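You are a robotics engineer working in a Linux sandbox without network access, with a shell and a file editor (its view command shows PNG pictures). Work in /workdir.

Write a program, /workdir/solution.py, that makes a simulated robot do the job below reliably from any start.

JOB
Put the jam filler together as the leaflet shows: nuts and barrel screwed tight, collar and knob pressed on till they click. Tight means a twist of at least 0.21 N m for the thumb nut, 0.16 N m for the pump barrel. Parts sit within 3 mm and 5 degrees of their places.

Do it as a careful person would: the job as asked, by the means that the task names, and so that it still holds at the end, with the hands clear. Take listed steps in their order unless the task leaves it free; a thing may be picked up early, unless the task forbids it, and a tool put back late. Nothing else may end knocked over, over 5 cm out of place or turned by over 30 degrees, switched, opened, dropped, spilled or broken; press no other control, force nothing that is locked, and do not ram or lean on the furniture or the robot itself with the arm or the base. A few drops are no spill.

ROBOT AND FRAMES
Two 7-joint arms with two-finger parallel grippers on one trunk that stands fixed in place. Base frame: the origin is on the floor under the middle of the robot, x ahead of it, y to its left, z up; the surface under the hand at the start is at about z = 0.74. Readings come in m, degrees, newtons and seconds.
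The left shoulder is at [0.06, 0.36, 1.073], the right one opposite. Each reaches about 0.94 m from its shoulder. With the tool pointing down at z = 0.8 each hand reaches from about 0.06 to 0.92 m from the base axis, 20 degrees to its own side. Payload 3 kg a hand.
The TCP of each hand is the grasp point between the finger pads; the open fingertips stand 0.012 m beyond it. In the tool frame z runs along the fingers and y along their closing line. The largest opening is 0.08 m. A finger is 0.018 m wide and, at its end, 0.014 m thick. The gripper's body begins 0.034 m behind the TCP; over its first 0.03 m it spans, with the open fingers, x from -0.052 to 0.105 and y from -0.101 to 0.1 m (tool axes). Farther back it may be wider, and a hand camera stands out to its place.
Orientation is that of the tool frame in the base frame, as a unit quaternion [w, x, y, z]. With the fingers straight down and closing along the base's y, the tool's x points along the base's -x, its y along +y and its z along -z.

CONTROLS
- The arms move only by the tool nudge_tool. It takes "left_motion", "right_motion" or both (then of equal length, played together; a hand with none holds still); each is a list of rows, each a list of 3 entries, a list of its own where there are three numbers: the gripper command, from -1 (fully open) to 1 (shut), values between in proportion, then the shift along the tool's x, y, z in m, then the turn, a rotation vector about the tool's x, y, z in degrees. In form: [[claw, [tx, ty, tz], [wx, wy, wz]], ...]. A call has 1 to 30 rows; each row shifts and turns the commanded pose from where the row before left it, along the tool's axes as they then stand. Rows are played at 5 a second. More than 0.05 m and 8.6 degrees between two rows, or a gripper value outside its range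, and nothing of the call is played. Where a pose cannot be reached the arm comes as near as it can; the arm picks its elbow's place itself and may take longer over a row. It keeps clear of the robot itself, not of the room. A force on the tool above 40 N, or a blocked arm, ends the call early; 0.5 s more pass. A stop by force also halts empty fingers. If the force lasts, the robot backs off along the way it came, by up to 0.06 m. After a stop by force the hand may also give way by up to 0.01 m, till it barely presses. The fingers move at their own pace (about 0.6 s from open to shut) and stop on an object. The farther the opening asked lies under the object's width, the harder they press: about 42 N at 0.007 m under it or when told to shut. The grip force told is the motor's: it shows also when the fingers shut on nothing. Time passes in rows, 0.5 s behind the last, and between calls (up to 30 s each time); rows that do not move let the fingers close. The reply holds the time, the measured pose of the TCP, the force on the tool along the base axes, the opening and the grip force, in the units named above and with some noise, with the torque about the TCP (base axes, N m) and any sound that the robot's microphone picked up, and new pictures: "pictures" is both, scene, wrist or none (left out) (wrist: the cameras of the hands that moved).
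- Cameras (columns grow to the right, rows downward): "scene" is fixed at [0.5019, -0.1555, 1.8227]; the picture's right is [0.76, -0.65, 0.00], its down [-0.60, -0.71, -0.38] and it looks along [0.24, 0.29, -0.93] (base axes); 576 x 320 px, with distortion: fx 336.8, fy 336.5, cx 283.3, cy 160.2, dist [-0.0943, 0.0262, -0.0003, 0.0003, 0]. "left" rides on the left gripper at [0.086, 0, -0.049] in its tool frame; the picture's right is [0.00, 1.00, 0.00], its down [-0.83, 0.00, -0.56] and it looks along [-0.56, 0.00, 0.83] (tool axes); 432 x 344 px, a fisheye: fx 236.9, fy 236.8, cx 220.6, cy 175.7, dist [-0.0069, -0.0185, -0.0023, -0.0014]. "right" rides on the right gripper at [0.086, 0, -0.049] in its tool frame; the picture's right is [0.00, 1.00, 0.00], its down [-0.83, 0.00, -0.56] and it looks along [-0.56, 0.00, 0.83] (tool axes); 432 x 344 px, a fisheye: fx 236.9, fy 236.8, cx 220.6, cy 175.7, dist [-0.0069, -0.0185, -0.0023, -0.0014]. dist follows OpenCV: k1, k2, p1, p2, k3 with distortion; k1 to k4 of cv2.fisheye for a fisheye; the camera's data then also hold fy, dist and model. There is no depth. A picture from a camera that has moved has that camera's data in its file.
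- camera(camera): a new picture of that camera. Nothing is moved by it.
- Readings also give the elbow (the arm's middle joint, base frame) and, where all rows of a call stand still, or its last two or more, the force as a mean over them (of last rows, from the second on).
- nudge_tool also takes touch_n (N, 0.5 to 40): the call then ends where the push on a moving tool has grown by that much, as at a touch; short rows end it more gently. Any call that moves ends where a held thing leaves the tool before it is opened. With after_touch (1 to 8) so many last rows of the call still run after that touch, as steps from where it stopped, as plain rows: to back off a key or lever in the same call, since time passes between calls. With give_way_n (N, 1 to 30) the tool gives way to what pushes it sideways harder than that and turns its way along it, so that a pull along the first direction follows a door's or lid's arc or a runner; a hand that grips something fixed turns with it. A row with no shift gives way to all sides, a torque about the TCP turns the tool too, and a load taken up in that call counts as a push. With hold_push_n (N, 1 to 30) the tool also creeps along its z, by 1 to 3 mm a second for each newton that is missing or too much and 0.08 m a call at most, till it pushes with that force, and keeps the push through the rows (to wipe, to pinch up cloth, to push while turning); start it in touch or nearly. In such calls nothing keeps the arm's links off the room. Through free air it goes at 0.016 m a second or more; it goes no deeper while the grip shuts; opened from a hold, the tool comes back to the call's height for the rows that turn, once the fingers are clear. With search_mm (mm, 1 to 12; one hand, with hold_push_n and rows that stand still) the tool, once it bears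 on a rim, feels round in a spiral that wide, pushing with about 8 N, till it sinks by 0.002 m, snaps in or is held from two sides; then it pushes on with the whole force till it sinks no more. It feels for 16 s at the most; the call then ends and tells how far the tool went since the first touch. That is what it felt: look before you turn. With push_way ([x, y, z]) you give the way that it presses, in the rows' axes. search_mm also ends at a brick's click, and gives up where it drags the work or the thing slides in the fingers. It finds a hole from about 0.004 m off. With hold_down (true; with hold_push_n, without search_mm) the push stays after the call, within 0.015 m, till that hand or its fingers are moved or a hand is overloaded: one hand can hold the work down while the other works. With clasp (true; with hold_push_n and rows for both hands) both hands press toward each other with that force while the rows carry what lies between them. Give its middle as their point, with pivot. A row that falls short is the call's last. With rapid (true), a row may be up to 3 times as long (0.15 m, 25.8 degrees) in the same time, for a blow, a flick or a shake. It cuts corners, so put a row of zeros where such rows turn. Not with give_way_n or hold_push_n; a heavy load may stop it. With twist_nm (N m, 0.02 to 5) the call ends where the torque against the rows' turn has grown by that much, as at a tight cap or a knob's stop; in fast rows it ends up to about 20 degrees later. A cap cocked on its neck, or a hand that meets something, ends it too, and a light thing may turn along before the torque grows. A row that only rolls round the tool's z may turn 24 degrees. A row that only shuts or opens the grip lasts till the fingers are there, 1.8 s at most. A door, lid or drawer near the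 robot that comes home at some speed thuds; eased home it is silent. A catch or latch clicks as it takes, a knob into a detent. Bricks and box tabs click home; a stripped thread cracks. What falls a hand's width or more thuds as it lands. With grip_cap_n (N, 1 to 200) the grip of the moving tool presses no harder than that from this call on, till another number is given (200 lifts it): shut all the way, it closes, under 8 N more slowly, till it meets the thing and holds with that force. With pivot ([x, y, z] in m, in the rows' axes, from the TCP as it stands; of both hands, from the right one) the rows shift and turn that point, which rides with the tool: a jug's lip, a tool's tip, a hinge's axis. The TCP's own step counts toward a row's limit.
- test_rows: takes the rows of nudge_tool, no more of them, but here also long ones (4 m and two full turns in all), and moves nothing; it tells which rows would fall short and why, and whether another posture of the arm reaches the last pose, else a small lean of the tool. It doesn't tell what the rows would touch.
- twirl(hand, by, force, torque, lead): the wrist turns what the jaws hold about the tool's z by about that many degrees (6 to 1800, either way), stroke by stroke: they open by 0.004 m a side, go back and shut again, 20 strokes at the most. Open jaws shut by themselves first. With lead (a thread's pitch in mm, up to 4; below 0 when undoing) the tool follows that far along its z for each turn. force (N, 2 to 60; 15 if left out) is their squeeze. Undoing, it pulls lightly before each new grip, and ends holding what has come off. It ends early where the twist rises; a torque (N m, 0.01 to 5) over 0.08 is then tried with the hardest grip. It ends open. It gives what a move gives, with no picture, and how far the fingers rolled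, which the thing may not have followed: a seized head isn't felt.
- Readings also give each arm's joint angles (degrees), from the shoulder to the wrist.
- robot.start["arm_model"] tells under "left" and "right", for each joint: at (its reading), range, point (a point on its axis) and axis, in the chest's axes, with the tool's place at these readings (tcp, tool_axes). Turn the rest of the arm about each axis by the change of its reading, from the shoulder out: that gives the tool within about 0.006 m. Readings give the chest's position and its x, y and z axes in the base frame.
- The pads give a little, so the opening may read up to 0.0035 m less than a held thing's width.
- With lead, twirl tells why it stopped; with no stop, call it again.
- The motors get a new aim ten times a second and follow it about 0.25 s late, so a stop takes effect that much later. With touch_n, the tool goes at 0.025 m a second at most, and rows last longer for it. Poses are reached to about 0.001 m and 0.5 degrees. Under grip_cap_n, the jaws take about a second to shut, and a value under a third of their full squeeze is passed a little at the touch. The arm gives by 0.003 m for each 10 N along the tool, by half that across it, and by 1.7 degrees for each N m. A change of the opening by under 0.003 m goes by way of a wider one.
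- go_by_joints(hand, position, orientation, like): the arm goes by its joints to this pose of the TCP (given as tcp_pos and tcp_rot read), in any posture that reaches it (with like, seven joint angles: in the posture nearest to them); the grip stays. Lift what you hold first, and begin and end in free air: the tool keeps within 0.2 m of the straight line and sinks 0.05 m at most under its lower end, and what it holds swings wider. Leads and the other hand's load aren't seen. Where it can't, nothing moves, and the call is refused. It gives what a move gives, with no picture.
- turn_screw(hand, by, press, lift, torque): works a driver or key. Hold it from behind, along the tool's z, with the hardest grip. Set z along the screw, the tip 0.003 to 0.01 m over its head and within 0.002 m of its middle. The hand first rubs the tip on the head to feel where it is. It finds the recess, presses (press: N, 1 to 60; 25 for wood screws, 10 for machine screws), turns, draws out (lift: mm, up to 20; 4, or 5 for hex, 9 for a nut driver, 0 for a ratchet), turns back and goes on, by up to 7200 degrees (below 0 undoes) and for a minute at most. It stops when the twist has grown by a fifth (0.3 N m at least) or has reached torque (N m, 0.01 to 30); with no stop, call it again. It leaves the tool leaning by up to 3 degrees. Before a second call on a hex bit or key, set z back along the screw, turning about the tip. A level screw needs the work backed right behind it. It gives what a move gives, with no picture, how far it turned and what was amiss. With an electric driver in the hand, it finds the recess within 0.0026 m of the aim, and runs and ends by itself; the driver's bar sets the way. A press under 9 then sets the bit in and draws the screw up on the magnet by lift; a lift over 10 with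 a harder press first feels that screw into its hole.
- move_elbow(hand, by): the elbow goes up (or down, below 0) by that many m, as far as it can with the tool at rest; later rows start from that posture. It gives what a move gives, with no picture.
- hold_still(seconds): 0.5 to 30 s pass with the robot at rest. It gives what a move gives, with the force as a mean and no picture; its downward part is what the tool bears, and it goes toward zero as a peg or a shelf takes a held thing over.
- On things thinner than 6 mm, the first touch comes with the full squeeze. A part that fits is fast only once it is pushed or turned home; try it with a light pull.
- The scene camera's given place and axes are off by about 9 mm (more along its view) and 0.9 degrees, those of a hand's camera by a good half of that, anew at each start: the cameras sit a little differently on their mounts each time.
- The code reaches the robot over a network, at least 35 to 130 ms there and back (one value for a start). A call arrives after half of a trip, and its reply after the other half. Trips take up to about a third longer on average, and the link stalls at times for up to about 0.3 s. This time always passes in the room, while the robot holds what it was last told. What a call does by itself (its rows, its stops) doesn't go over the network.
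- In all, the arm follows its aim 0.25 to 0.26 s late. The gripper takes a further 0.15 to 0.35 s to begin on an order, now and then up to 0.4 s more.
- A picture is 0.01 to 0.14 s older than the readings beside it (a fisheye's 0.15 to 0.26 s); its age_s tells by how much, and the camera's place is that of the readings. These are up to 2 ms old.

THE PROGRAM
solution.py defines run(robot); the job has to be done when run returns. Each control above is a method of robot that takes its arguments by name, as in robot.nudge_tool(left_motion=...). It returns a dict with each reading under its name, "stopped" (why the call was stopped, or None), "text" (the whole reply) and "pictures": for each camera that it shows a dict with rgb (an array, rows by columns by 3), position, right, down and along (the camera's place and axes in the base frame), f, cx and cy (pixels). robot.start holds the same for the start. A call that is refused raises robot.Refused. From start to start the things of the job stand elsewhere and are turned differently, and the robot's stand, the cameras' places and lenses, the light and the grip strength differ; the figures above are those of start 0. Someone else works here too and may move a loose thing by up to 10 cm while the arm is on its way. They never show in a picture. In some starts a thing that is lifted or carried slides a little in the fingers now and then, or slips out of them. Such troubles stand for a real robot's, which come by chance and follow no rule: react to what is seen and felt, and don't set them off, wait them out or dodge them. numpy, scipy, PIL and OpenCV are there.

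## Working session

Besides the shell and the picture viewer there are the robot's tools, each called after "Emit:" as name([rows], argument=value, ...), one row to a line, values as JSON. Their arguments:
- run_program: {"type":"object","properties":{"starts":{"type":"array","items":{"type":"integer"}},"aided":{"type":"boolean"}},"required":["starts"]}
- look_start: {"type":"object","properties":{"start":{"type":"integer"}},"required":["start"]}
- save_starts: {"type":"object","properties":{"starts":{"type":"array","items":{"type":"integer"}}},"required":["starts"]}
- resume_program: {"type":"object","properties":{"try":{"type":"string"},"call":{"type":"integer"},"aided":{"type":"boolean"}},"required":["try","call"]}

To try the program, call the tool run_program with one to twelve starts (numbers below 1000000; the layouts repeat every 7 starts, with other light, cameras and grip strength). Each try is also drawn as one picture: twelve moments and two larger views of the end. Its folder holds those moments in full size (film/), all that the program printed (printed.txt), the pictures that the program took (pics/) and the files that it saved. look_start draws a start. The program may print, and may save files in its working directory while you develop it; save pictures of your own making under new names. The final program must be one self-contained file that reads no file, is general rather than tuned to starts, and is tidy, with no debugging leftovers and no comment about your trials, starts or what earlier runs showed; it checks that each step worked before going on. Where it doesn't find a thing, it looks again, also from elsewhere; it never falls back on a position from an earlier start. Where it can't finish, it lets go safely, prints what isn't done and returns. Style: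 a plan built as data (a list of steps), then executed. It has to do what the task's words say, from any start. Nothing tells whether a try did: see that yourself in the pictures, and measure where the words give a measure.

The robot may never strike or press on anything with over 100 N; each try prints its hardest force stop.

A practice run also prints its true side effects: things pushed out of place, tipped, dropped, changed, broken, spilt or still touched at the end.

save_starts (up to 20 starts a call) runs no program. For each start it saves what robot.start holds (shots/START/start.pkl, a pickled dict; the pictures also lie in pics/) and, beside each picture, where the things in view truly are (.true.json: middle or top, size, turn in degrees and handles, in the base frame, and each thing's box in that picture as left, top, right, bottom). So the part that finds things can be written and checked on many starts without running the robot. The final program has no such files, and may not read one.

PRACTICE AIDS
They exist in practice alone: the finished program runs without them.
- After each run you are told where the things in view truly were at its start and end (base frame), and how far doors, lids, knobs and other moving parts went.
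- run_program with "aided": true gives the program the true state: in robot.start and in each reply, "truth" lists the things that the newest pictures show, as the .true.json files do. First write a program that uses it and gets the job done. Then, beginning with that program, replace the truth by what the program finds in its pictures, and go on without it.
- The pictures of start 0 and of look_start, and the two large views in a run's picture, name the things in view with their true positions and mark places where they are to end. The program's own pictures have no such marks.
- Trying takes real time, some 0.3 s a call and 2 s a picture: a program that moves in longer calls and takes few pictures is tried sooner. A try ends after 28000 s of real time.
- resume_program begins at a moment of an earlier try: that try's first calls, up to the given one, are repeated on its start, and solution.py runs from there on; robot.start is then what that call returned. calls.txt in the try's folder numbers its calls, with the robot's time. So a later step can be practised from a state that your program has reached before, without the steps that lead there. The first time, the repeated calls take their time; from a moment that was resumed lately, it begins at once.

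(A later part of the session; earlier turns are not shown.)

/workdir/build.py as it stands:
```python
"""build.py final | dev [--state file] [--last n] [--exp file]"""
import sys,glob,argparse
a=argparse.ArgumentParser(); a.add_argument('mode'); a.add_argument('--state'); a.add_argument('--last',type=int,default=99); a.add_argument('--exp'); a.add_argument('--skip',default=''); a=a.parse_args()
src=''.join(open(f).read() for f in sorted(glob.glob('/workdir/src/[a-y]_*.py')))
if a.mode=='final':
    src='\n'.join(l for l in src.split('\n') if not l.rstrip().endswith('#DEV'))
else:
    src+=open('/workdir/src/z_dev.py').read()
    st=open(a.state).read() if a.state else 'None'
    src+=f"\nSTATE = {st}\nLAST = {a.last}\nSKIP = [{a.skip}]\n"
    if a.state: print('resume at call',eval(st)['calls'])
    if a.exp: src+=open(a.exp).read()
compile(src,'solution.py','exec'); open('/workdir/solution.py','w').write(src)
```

```bash
cd /workdir && cat src/e_handling.py
```

```text
# ---------------------------------------------------------------- handling things

@dataclass(frozen=True)
class Grip:
    """Where the pads' middle goes on a thing, its width there and the play of the open fingers (mm).

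    At a pitch of 0 the fingers come from the thing's top, at 180 from its foot. A grip
    with an aside is on a rim: one finger goes inside, so it has to come along the axis.
    """
    point: tuple
    width: float
    play: float = 9
    spins: tuple = (0,)
    pitches: tuple = tuple(range(-140, 141, 10))
    asides: tuple = (0,)
    depth: float = 3
    rolls: tuple = (0,)

    @property
    def opening(self):
        return round(self.width + 2 * self.play)

    @cached_property
    def holds(self):
        """The tool poses, in the thing's frame, that make this grip."""
        turns = [tool_axes(spin, pitch) @ turn(UP * roll)
                 for spin, pitch, roll in product(self.spins, self.pitches, self.rolls)]
        return [frame((self.point + axes @ (0, aside, -self.depth)) * MM, axes)
                for axes, aside in product(turns, self.asides)]

    def entry(self, pose):
        """The direction from which the fingers come to a thing at a pose."""
        return pose[:3, 2] if any(self.asides) else UP


ALL_ROUND = tuple(range(0, 360, 15))
SPINS = np.array([frame(axes=turn(UP * spin)) for spin in ALL_ROUND])
FROM_FOOT, SIDEWAYS = tuple(range(90, 271, 10)), tuple(range(50, 131, 10))
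GRIPS = {
    "block": [Grip((0, 0, 19), 48, 11, spins=(0, 180), pitches=(0,)),
              Grip((0, 0, 13), 48, 11, spins=(0, 180), pitches=(160, 180, 200)),
              Grip((0, -15, 16), 31.7, 11, spins=(90,), pitches=(90,), rolls=(-90, 90))],
    "nut": [Grip((0, 0, 11), 28), Grip((0, 0, 12), 28, depth=5), Grip((0, 0, 10), 28, pitches=FROM_FOOT, depth=9)],
    "nozzle": [Grip((0, 0, 31), 18.4, 7), Grip((0, 0, 29), 18.4, 7, depth=7.5),
               Grip((0, 0, 6), 11.6, 5, pitches=SIDEWAYS, depth=7.5)],
    "barrel": [Grip((0, 0, 60), 27.8), Grip((0, 0, 35), 35.6), Grip((0, 0, 13), 27.8, pitches=FROM_FOOT)],
    "piston": [Grip((0, 0, 98), 7.9), Grip((0, 0, 14), 19.6, 7, pitches=FROM_FOOT, depth=7.5),
               *[Grip((0, 0, z), 7.9, 6, pitches=SIDEWAYS, depth=9) for z in (50, 75, 103)]],
    "collar": [Grip((0, 0, 13), 36.8), Grip((0, 0, 6), 36.8, pitches=FROM_FOOT, depth=5)],
    "knob": [Grip((0, 0, 23), 37), Grip((0, 0, 5), 16.6, pitches=FROM_FOOT, depth=4)],
    "cage": [Grip((0, 0, 29), 27.4), Grip((0, 0, 7), 27.4, pitches=FROM_FOOT)],
    "ball": [Grip((0, 0, 9), 18, 6, depth=7.5)],
    "hopper": [Grip((0, 0, 88), 3.2, 8, pitches=(0, 10, 20, -20), asides=(-46.4, 46.4)),
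               Grip((2.5, 0, 91), 5.7, 8, pitches=(30, 40), asides=(-45.2, 45.2)),
               Grip((0, 0, 10), 35.4, pitches=FROM_FOOT)],
    "lid": [Grip((0, 0, 27), 23)],
}
NEVER = -np.inf
MEETING = np.array([0.62, 0, TABLE + 0.28])
VIEWPOINTS = ((0, 0), (-80, 15), (60, 15))


def sweep(shape, poses, every=3):
    return np.vstack([apply(pose, shape.skin[::every]) for pose in poses])


def slid(pose, by):
    """The poses, 5 mm apart, that a thing passes on a straight way."""
    return [shifted(pose, by * share) for share in np.linspace(0, 1, int(length(by) / (5 * MM)) + 2)]


def spins_of(thing):
    """The turns about its own axis that leave a thing as it is."""
    return SPINS[:1] if thing.kind in ("base", "block", "board") else SPINS


def drawn_back(tool, by):
    return tool @ frame((0, 0, -by))


class Worker:
    """Both arms at work on the scene."""

    def __init__(self, robot):
        self.arms = self.left, self.right = Arm(robot, "left"), Arm(robot, "right")
        self.scene = Scene()
        self.reserved = np.zeros((0, 3))
        self.tried = Counter()
        self.waiting = []

    def other(self, arm):
        return self.left if arm is self.right else self.right

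    @property
    def clicks(self):
        """How many parts have been heard to snap on and not to pop off again."""
        return sum(arm.heard["snap"] - arm.heard["pop"] for arm in self.arms)

    # ------------------------------------------------------------ getting about

    @staticmethod
    def room(arm, pose, cloud, floor=TABLE):
        """How near a hand, its forearm and its load come to a cloud or to a height."""
        shapes = [(HAND, pose), (arm.fingers, pose)] + ([(arm.load.shape, pose @ arm.load.offset)] if arm.load else [])
        return min(arm.forearm_room(pose, cloud),
                   *[min(clearance(shape, at, cloud), lowest(shape, at) - floor) for shape, at in shapes])

    def route(self, arm, goal):
        """Poses that lead to a goal over what lies between; a load goes slowly and no higher than need be."""
        cloud = self.scene.cloud(arm.load)
        step, climb = (0.018, 0.016) if arm.load else (0.036, 0.022)
        floor = TABLE + (0.008 if arm.load else 0.033 if apart(arm.pose, goal) < 0.08 else 0.088)
        level = [arm.pose] + arm.line(arm.pose, shifted(goal, UP * (arm.pose - goal)[2, 3]), step)
        rows = np.arange(len(level))
        slopes = climb * np.maximum(np.abs(rows[:, None] - rows) - 1, 0)
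        needed = np.full(len(level), min(arm.pose[2, 3], goal[2, 3]))
        needed[[0, -1]] = arm.pose[2, 3], goal[2, 3]
        while needed.max() < 1.17:
            heights = (needed - slopes).max(1)
            across = [arm.within_reach(shifted(pose, UP * (height - pose[2, 3])), 6 * MM)
                      for pose, height in zip(level, heights)]
            blocked = np.array([self.room(arm, pose, cloud, floor) < 0.012 for pose in across])
            if not blocked.any():
                up = arm.line(arm.pose, shifted(level[0], UP * (heights[0] - level[0][2, 3])), climb)
                down = arm.line(shifted(goal, UP * (heights[-1] - goal[2, 3])), goal, climb)
                ends = [[arm.within_reach(pose, MM) for pose in leg] for leg in (up, down)]
                return ends[0] + across[1:] + ends[1]
            needed[blocked] = heights[blocked] + 0.012
        raise Setback("there is no clear way for the hand")

    def withdraw(self, arm):
        if apart(arm.pose, arm.rest) > 0.03:
            arm.follow(self.route(arm, arm.rest))
        if arm.contorted:
            arm.straighten()

    def travel(self, arm, goal):
        self.withdraw(self.other(arm))
        if arm.contorted:
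            self.withdraw(arm)
        arm.follow(self.route(arm, goal))

    def with_room(self, arm, pose):
        """The pose, raised as far as is needed to leave room round the hand."""
        cloud = self.scene.cloud(arm.load)
        while self.room(arm, pose, cloud) < 0.015:
            pose = arm.within_reach(shifted(pose, 0.01 * UP), 0.01)
        return pose

    def view(self, arm, target, distance, winding=0.0, lean=0.0):
        self.travel(arm, self.with_room(arm, arm.vantage(target, distance, winding, lean)))
        return arm.look()

    def views(self, target, distance):
        """Pictures of a place from three sides, by the nearer hand unless one is loaded."""
        arm = max(self.arms, key=lambda arm: (arm.load is not None, -length(target - arm.shoulder)))
        return [self.view(arm, target, distance, *viewpoint) for viewpoint in VIEWPOINTS]

    def locate(self, thing):
        """Looks for a lost thing, first round where it was last seen and then all along the counter."""
        scene = self.scene
        last = ground(apply(thing.last_pose, thing.shape.middle))
        along = [np.array([scene.front + x, y, TABLE])
                 for x, y in product((0.09, 0.28), (0.62, 0.38, 0.14, -0.08, -0.3))]
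        best = 0.0, None
        for target in [last] + sorted(along, key=lambda target: length(target - last)):
            pictures = self.views(target, 0.27)
            trace("LOST", thing.name, pictures[0].number, target, [(t['centre'], t['yaw'], t['tilt']) for t in DEV['truth'] if KIND.get(t['name']) == thing.kind])  #DEV
            scene.refresh(pictures)
            if thing.kind not in RESTS:
                if scene.find(thing, pictures):
                    return
                continue
            for place in scene.suspects(thing, pictures, target):
                close = self.views(place, 0.15 + thing.shape.radius)
                best = max([best] + scene.hunt(thing, close, place, 0.035), key=first)
                trace("CLOSE", thing.name, close[0].number, place, best[0])  #DEV
                if best[0] > 0.75:
                    break
            if best[0] > 0.75:
                break
        merit, pose = best
        if merit < 0.48:
            raise Setback(f"the {thing.name} is nowhere to be seen")
        if thing.kind != "block":
            pose = frame(pose[:3, 3], attitude(bearing(pose[:3, 2]) + 90, tilt_of(pose)))
        log("LOCATED", thing, pose, merit, pictures[0])  #DEV
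        thing.found(pose, merit)

    # ------------------------------------------------------------ choosing a hold

    @staticmethod
    def ease(arm, tool, widths, clouds=None, leeway=0.0, entry=UP):
        """How much room and reach a hand has on coming down to a pose; NEVER if too little.

        The clouds are the things around and the thing itself; without them only the counter counts.
        """
        lean, askew = 180 - tilt_of(tool), abs(tool[2, 1])
        if lean > 52 + 4 * leeway / MM or askew > 0.25:
            return NEVER
        winding, slack = arm.winding(tool), min(arm.slack(tool), arm.slack(shifted(tool, 0.04 * entry)))
        if not -180 < winding < 95 or slack < 4 * MM - leeway:
            return NEVER
        if clouds and arm.forearm_room(tool, clouds[0]) < -leeway:
            return NEVER
        shut, wide = (fingers(round(width)) for width in widths)
        body, tips = lowest(HAND, tool) - TABLE, lowest(wide, tool) - TABLE
        for out, rise in ((0, 0), (0.015, 0), (0.03, 0), (0.045, 0.005), (0.045, 0.035)):
            pose = shifted(tool, out * entry + rise * UP)
            if clouds:
                body = min(body, *[clearance(HAND, pose, cloud) for cloud in clouds])
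                shapes = (wide,) if out else (wide, shut)
                tips = min(tips, *[clearance(shape, pose, clouds[0], 5 * MM) for shape in shapes])
            if body < 4 * MM - leeway or tips < 0.7 * MM - leeway:
                return NEVER
        room = (min(body, 0.015) + min(tips, 0.004) + min(slack, 0.012) / 2) / MM
        return room - 0.1 * lean - 10 * askew - 0.015 * abs(winding)

    def easiest(self, arm, thing, pose, hold, widths, cloud, leeway=0.0, entry=UP):
        """The ease and pose of the best way to have this hold on a thing at a pose."""
        clouds = cloud, apply(pose, thing.shape.skin)
        hopes = [(self.ease(arm, tool, widths, None, leeway, entry), tool) for tool in pose @ spins_of(thing) @ hold]
        best = NEVER, None
        for hope, tool in sorted(hopes, key=first, reverse=True):
            if hope > best[0] + 0.3:
                best = max(best, (self.ease(arm, tool, widths, clouds, leeway, entry), tool), key=first)
        return best

    def ways(self, thing, pose, grips, ignored=(), among=None):
        """The ease and tool pose of every arm, grip and hold that works on a thing at a pose."""
        cloud = self.scene.cloud(thing, *ignored)
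        cloud = cloud[within(cloud, pose[None, :3, 3], 0.3)]
        found = {(arm, grip, index): self.easiest(arm, thing, pose, hold, (grip.width, grip.opening), cloud,
                                                  entry=grip.entry(pose))
                 for arm in self.arms for grip in grips for index, hold in enumerate(grip.holds)
                 if among is None or (arm, grip, index) in among}
        return {key: way for key, way in found.items() if way[0] > NEVER}

    def holds(self, thing, start, goal, grips, ignored=()):
        """The joint ease, and the first tool pose, of every arm, grip and hold that works at both of two poses."""
        here = self.ways(thing, start, grips, ignored)
        there = self.ways(thing, goal, grips, ignored, here)
        return {key: (here[key][0] + ease, here[key][1]) for key, (ease, _) in there.items()}

    def choose(self, thing, goal, grips, ignored=()):
        """The arm, grip and hold that serve best both where a thing is and where it is to go."""
        holds = self.holds(thing, thing.pose, goal, grips, ignored)
        if not holds:
            return None
        key = max(holds, key=lambda key: holds[key][0] - 12 * grips.index(key[1]) - 3 * self.tried[key])
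        self.tried[key] += 1
        trace("choose", thing.name, key[0].side, grips.index(key[1]), holds[key][0], round(key[0].winding(holds[key][1])), round(length(split(holds[key][1], 0)[1])))  #DEV
        return key[0], key[1], inverse(thing.pose) @ holds[key][1]

    def make_way(self, thing, goal, grips):
        """Chooses a hold, first putting small things aside if there is none without that."""
        choice = self.choose(thing, goal, grips)
        if choice is None:
            choice = self.choose(thing, goal, grips, self.scene.small())
            if choice is not None:
                self.clear_for(thing, choice[1], [pose @ choice[2] for pose in (thing.pose, goal)])
        return choice

    def tool_for(self, arm, goal):
        """The best tool pose that has the load at a goal, or None."""
        thing, width = arm.load, arm.opening / MM + 1
        ease, tool = self.easiest(arm, thing, goal, inverse(thing.offset), (width, width + 11),
                                  self.scene.cloud(thing), 2.5 * MM)
        return tool if ease > NEVER else None

    # ------------------------------------------------------------ taking and leaving

    def check(self, thing, *pictures):
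        """Measures a resting thing anew; if it has gone, the step has to start over."""
        if not any([self.scene.confirm(thing, picture) for picture in pictures]):
            thing.root.lose()
            raise Setback(f"the {thing.root.name} is not where it was")

    @staticmethod
    def shut_on(arm, thing, grip):
        arm.grip(0)
        if not max(1, grip.width - 4.5) < arm.opening / MM < grip.width + 2:
            raise Setback(f"the fingers missed the {thing.name}")

    def seize(self, arm, thing, grip, hold, entry=None):
        """Comes down over a thing, looking twice on the way, and shuts the fingers on it."""
        arm.claw, off = 1 - grip.opening * MM / 0.04, 0.045 * (grip.entry(thing.pose) if entry is None else entry)
        self.travel(arm, shifted(thing.pose @ hold, off))
        self.check(thing, arm.look())
        arm.settle(shifted(thing.pose @ hold, off), 3 * MM)
        if arm.feel(thing.pose @ hold, 4, 4 * MM) and apart(arm.pose, thing.pose @ hold) > 3.5 * MM:
            raise Setback(f"the fingers met something on their way to the {thing.name}")
        self.check(thing, arm.look())
        arm.settle(thing.pose @ hold, 0.8 * MM, 3)
        self.shut_on(arm, thing, grip)

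    @staticmethod
    def take_up(arm, thing, hold):
< truncated lines 301-355 >
...d])
            if choice is not None:
                self.pick(thing, *choice)
        arm = thing.carrier
        tool = self.tool_for(arm, goal) if arm in self.arms else None
        if tool is not None:
            return arm, tool
        if not detours:
            raise Setback(f"no hand can take the {thing.name} to its place")
        if arm in self.arms:
            self.set_aside(arm)
        else:
            self.restand(thing, goal)
        return self.fetch(thing, goal, detours - 1)

    def put_down(self, thing, goal):
        """Takes a thing to another place on the counter."""
        arm, tool = self.fetch(thing, goal, 0)
        self.deliver(arm, shifted(tool, 0.022 * UP))
        tool = shifted(tool, UP * (TABLE - lowest(thing.shape, tool @ thing.offset)))
        arm.feel(shifted(tool, -3 * MM * UP), 2, 2 * MM)
        self.keep_hold(arm)
        self.let_go(arm)
        thing.pose = shifted(goal, (thing.middle - apply(goal, thing.shape.middle)) * (1, 1, 0))

    # ------------------------------------------------------------ making room

    def places(self, thing, near, tilt, swept=(), count=8):
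        """Poses on bare parts of the counter, well apart and off the swept clouds; roomy and near ones first."""
        shape, front = thing.shape, self.scene.front
        taken = np.vstack([self.scene.cloud(thing), self.reserved, *swept])
        footprint = apply(rested(shape, np.zeros(3), 0, tilt), shape.corners)[:, :2]
        radius = float(np.linalg.norm(footprint, axis=1).max())
        xs = np.arange(front + max(radius + 0.025, 0.05), 0.9, 0.01)
        ys = np.arange(COUNTER_RIGHT + max(radius, 0.04), COUNTER_LEFT - max(radius, 0.06), 0.01)
        spots = np.array(list(product(xs, ys, [TABLE])))
        room = cKDTree(taken[:, :2]).query(spots[:, :2])[0] - radius
        order = np.argsort(np.linalg.norm(spots - near, axis=1) - 6 * np.minimum(room, 0.05))
        chosen = []
        for spot in spots[order][room[order] > 0.012]:
            if len(chosen) < count and all(length(spot - other) > 0.04 for other in chosen):
                chosen.append(spot)
        yaws = range(0, 360, 45) if tilt % 180 or thing.kind == "block" else (0,)
        return [rested(shape, spot, yaw, tilt) for spot in chosen for yaw in yaws]

    def near_front(self, y):
        return np.array([self.scene.front + 0.1, y, TABLE])

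    def on_counter(self, shape, pose):
        x, y, _ = apply(pose, shape.corners).T
        return self.scene.front + 0.015 < x.min() and x.max() < self.scene.front + 0.39 and (
            COUNTER_RIGHT < y.min() and y.max() < COUNTER_LEFT)

    def set_aside(self, arm):
        """Frees a hand by putting its load down, the right way up if that can be done."""
        thing = arm.load
        goals = [thing.last_pose] if thing.kind == "block" else []
        for tilt in RESTS[thing.kind]:
            goals += self.places(thing, ground(thing.middle), tilt)
        lowered = shifted(thing.pose, UP * (TABLE - lowest(thing.shape, thing.pose)))
        goals += [shifted(lowered, (apply(goal, thing.shape.middle) - thing.middle) * (1, 1, 0)) for goal in goals]
        for goal in goals:
            if self.tool_for(arm, goal) is not None:
                return self.put_down(thing, goal)
        raise Setback(f"there is no room to put the {thing.name} down")

    def spot_aside(self, thing, swept):
        """A pose off a swept cloud that one hold can take a thing to: upright if possible, else as it lies."""
        arm, grips = self.right if thing.name in RACK else self.left, GRIPS[thing.kind]
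        start = self.ways(thing, thing.pose, grips, self.scene.small())
        for tilt in (0, min(RESTS[thing.kind], key=lambda tilt: abs(tilt - tilt_of(thing.pose)))):
            goals = [goal for goal in self.places(thing, ground(thing.middle), tilt, [swept], 30)
                     if arm.slack(frame(ground(goal[:3, 3]) + 0.02 * UP, FINGERS_DOWN)) > 0.015]
            for goal in goals[:24]:
                if self.ways(thing, goal, grips, among=start):
                    return goal
        return None

    def put_aside(self, thing, swept):
        """Moves a small thing off a swept cloud; if two things are in each other's way, one is pushed."""
        goal = None if thing in self.waiting else self.spot_aside(thing, swept)
        if goal is None:
            self.shove(thing)
            raise Setback(f"the {thing.name} could only be pushed aside")
        trace("aside", thing.name, thing.place, goal[:3, 3])  #DEV
        self.waiting.append(thing)
        try:
            self.put_down(thing, goal)
        finally:
            self.waiting.remove(thing)

    def clear_away(self, swept, spared=None, margin=0.012):
        """Puts aside the small things that lie in a swept cloud."""
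        for thing in self.scene.small():
            if thing is not spared and clearance(thing.shape, thing.pose, swept, margin) < margin:
                self.put_aside(thing, swept)

    def clear_for(self, thing, grip, tools):
        """Puts aside what is in the way of a hand that comes down to these poses."""
        tools = [shifted(tool, rise * UP) for tool in tools for rise in (0, 0.03)]
        self.clear_away(np.vstack([sweep(shape, tools) for shape in (HAND, fingers(grip.opening))]), thing, 0.005)

    def drag(self, thing, grips, path, result):
        """Slides or rolls a thing along the counter by a handle; the path is that of a thing that follows exactly."""
        choice = self.make_way(thing, path[-1], grips)
        if choice is None:
            raise Setback(f"the {thing.name} is out of reach")
        arm, grip, hold = choice
        self.seize(arm, thing, grip, hold)
        hold = inverse(thing.pose) @ arm.pose
        arm.play([thing.pose @ inverse(path[0]) @ pose @ hold for pose in path[1:]], touch_n=30)
        self.let_go(arm, 0.012)
        thing.pose, thing.views = result, []
        if tilt_of(result) > 5 or not self.scene.find(thing, [self.view(arm, thing.middle, 0.24)]):
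            thing.lose()
            self.locate(thing)

    def shove(self, thing):
        """Draws a thing that no hand can grasp towards open space, with the shut fingertips on its top."""
        shape, cloud = thing.shape, self.scene.cloud(thing)
        skin = apply(thing.pose, shape.skin)
        top = skin[skin[:, 2] > skin[:, 2].max() - 2 * MM].mean(0)
        tools = [frame(top, tool_axes(yaw, lean)) @ frame((0, 0, -0.014))
                 for yaw, lean in product(ALL_ROUND[::2], range(-45, 46, 15))]
        starts = [(self.ease(arm, tool, (0, 0), (cloud,)), arm, tool) for arm, tool in product(self.arms, tools)]
        starts = sorted(starts, key=first, reverse=True)[:8]
        best = NEVER, None, None, None
        for angle in ALL_ROUND:
            by = 0.05 * heading(angle)
            room = [clearance(shape, shifted(thing.pose, share * by), cloud, 0.04) for share in (0, 0.2, 0.5, 1)]
            if min(room) > min(room[0], 0) - MM and self.on_counter(shape, shifted(thing.pose, by)):
                for ease, arm, tool in starts:
                    ease += min(self.ease(arm, shifted(tool, share * by), (0, 0), (cloud,)) for share in (0.5, 1))
                    pull = 1.5 if arm.slack(frame(top, FINGERS_DOWN)) < 0.012 else 0.2
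                    gain = (room[-1] - pull * by @ heading(arm.facing(top))) / MM
                    best = max(best, (ease + gain, arm, tool, by), key=first)
        merit, arm, tool, by = best
        if merit == NEVER:
            raise Setback(f"no hand can get at the {thing.name}")
        trace("shove", thing.name, arm.side, by, round(length(split(tool, 0)[1])))  #DEV
        hold, arm.claw = inverse(thing.pose) @ tool, 0.97
        self.travel(arm, shifted(tool, 0.03 * UP))
        self.check(thing, arm.look())
        arm.settle(shifted(thing.pose @ hold, 0.015 * UP), MM, 2)
        arm.feel(shifted(thing.pose @ hold, -0.012 * UP), 3)
        arm.play(slid(arm.pose, by)[1:], hold_push_n=12, push_way=(-arm.pose[2, :3]).tolist())
        self.let_go(arm, 0)
        thing.pose = shifted(thing.pose, by)
        thing.lose()
        self.locate(thing)

    # ------------------------------------------------------------ changing the hold

    def restand(self, thing, goal):
        """Puts a thing where, and the way up that, a hand can take it on to its goal; or at least in the open."""
        upright, *others = RESTS[thing.kind]
        others = [tilt for tilt in others if tilt < tilt_of(thing.pose) + 10]
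        spot = self.stopover(thing, goal, upright)
        if spot is None and abs(tilt_of(thing.pose) - upright) > 30:
            spot = self.turn_over(thing, upright)
        for then, tilt in [*product([goal], others), *product([None], [upright] + others)]:
            if spot is None:
                spot = self.stopover(thing, then, tilt)
        if spot is None:
            self.shove(thing)
        else:
            self.put_down(thing, spot)

    def stopover(self, thing, goal, tilt):
        """A pose on the counter that one hold can bring a thing to and another take it on from, or None."""
        grips = GRIPS[thing.kind]
        start = self.ways(thing, thing.pose, grips, self.scene.small()).keys()
        end = start if goal is None else self.ways(thing, goal, grips).keys()
        best, choice = NEVER, None
        for pose in self.places(thing, self.near_front(0), tilt, count=4 if tilt else 12) + self.places(
                thing, self.near_front(0.4), tilt, count=1 if tilt else 3):
            there = self.ways(thing, pose, grips, among=start | end)
            merit = sum(max((there[key][0] for key in side & there.keys()), default=NEVER) for side in (start, end))
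            if merit > best:
                best, choice = merit, pose
        trace("stopover", thing.name, tilt, choice is not None and choice[:3, 3], best)  #DEV
        return choice

    def meeting(self, giver, given, taken):
        """The merit and pose of a thing between the hands, with these holds on it, that suit the wrists best."""
        across = unit(given[:3, 2] - taken[:3, 2])
        side = unit(cross(across, given[:3, 1]))
        axes = turn(UP * 90 * (1 + giver.outward)) @ np.array([side, across, cross(side, across)])
        best = NEVER, None
        for roll in ALL_ROUND:
            pose = frame(axes=turn((0, roll, 0)) @ axes)
            pose = shifted(pose, MEETING - apply(pose, (given + taken)[:3, 3] / 2))
            tools = (giver, pose @ given), (self.other(giver), pose @ taken)
            if all(tool[2, 2] < 0.02 and abs(tool[0, 2]) < 0.3 and -170 < arm.winding(tool) < 130
                   for arm, tool in tools):
                strain = sum(tool[2, 2] + 0.01 * abs(arm.winding(tool)) for arm, tool in tools)
                best = max(best, (-strain, pose), key=first)
        return best

    def takeover(self, giver, given, width, offers):
        """The best of the other hand's offers to take a thing that is so held: merit, grip, hold, meeting."""
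        steps = (0, 0.015, 0.03, 0.06)
        leaving = [drawn_back(given, by) for by in steps]
        cloud = np.vstack([sweep(HAND, leaving, 2), sweep(fingers(round(width)), [given], 1),
                           sweep(fingers(round(width) + 12), leaving, 1)])
        best = NEVER, None, None, None
        for (arm, grip, index), spin in product(offers, (0, 90, 180, 270)):
            if arm is not giver:
                taken = frame(axes=turn(UP * (bearing(given[:3, 1]) + spin))) @ grip.holds[index]
                coming = [drawn_back(taken, by) for by in steps]
                tips = min(clearance(fingers(round(grip.width)), taken, cloud),
                           *[clearance(fingers(grip.opening), tool, cloud) for tool in coming])
                body = min(clearance(HAND, tool, cloud) for tool in coming) if tips > 2 * MM else 0
                if body > 6 * MM:
                    comfort, pose = self.meeting(giver, given, taken)
                    merit = (min(tips, 0.006) + body / 2) / MM + comfort + offers[arm, grip, index][0] / 2
                    best = max(best, (merit, grip, taken, pose), key=first)
        return best

    def turn_over(self, thing, tilt):
        """Passes a thing from hand to hand so that it can be put down at a tilt; returns where, or None."""
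        grips = GRIPS[thing.kind]
        spots, offers = {}, {}
        for arm in self.arms:
            for spot in self.places(thing, self.near_front(0.1 * arm.outward), tilt):
                found = {key: way for key, way in self.ways(thing, spot, grips).items() if key[0] is arm}
                if len(found) >= 3:
                    spots[arm] = spot
                    offers.update(sorted(found.items(), key=lambda item: -item[1][0])[:6])
                    break
        picks = self.ways(thing, thing.pose, grips) or self.ways(thing, thing.pose, grips, self.scene.small())
        merits = {key: ease + self.takeover(key[0], inverse(thing.pose) @ tool, key[1].width, offers)[0]
                  for key, (ease, tool) in sorted(picks.items(), key=lambda item: -item[1][0])[:16]}
        if max(merits.values(), default=NEVER) == NEVER:
            return None
        giver, grip, _ = key = max(merits, key=merits.get)
        given = inverse(thing.pose) @ picks[key][1]
        trace("turn over", thing.name, giver.side, grips.index(grip), merits[key], round(length(split(picks[key][1], 0)[1])))  #DEV
        self.clear_for(thing, grip, [picks[key][1]])
        self.pick(thing, giver, grip, given)
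        self.deliver(giver, self.takeover(giver, given, grip.width, offers)[3] @ given)
        self.hand_over(giver, *self.takeover(giver, inverse(thing.offset), grip.width, offers)[1:])
        return spots[self.other(giver)]

    def hand_over(self, giver, grip, hold, meeting):
        thing, taker = giver.load, self.other(giver)
        if meeting is None:
            raise Setback(f"the {thing.name} cannot change hands as it is held")
        self.travel(giver, meeting @ inverse(thing.offset))
        taker.claw = 1 - grip.opening * MM / 0.04
        tool = thing.pose @ hold
        trace("meet", [(a.side, round(a.winding(t)), t[:3, 2].round(2)) for a, t in ((giver, giver.pose), (taker, tool))])  #DEV
        taker.follow(self.route(taker, drawn_back(tool, 0.14)))
        leaver = taker
        try:
            taker.move(drawn_back(tool, 0.04), 0.015)
            taker.settle(drawn_back(tool, 0.04), MM, 2)
            taker.look()  #DEV
            if taker.feel(tool, 4, 4 * MM) or apart(taker.pose, tool) > 5 * MM:
                raise Setback(f"the {taker.side} hand does not get at the {thing.name}")
            taker.settle(tool, 0.8 * MM, 3)
            self.shut_on(taker, thing, grip)
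            self.take_up(taker, thing, hold)
            leaver, giver.load = giver, None
        finally:
            self.let_go(leaver, way=-0.14 * leaver.pose[:3, 2])
            self.withdraw(leaver)
```

```bash
cd /workdir && python3 build.py final && awk 'length>120' solution.py | head; wc -l solution.py; grep -n 'DEV\|trace(\|tell(\| log(' solution.py | head; python3 -m pyflakes solution.py 2>&1 | head; python3 -c "import solution; print(len(solution.PLAN))"; cp solution.py tmp/solution_037.py; rm -rf tmp/src_037; cp -r src tmp/src_037
```

```text
2350 solution.py
python3.13: No module named pyflakes
18
```

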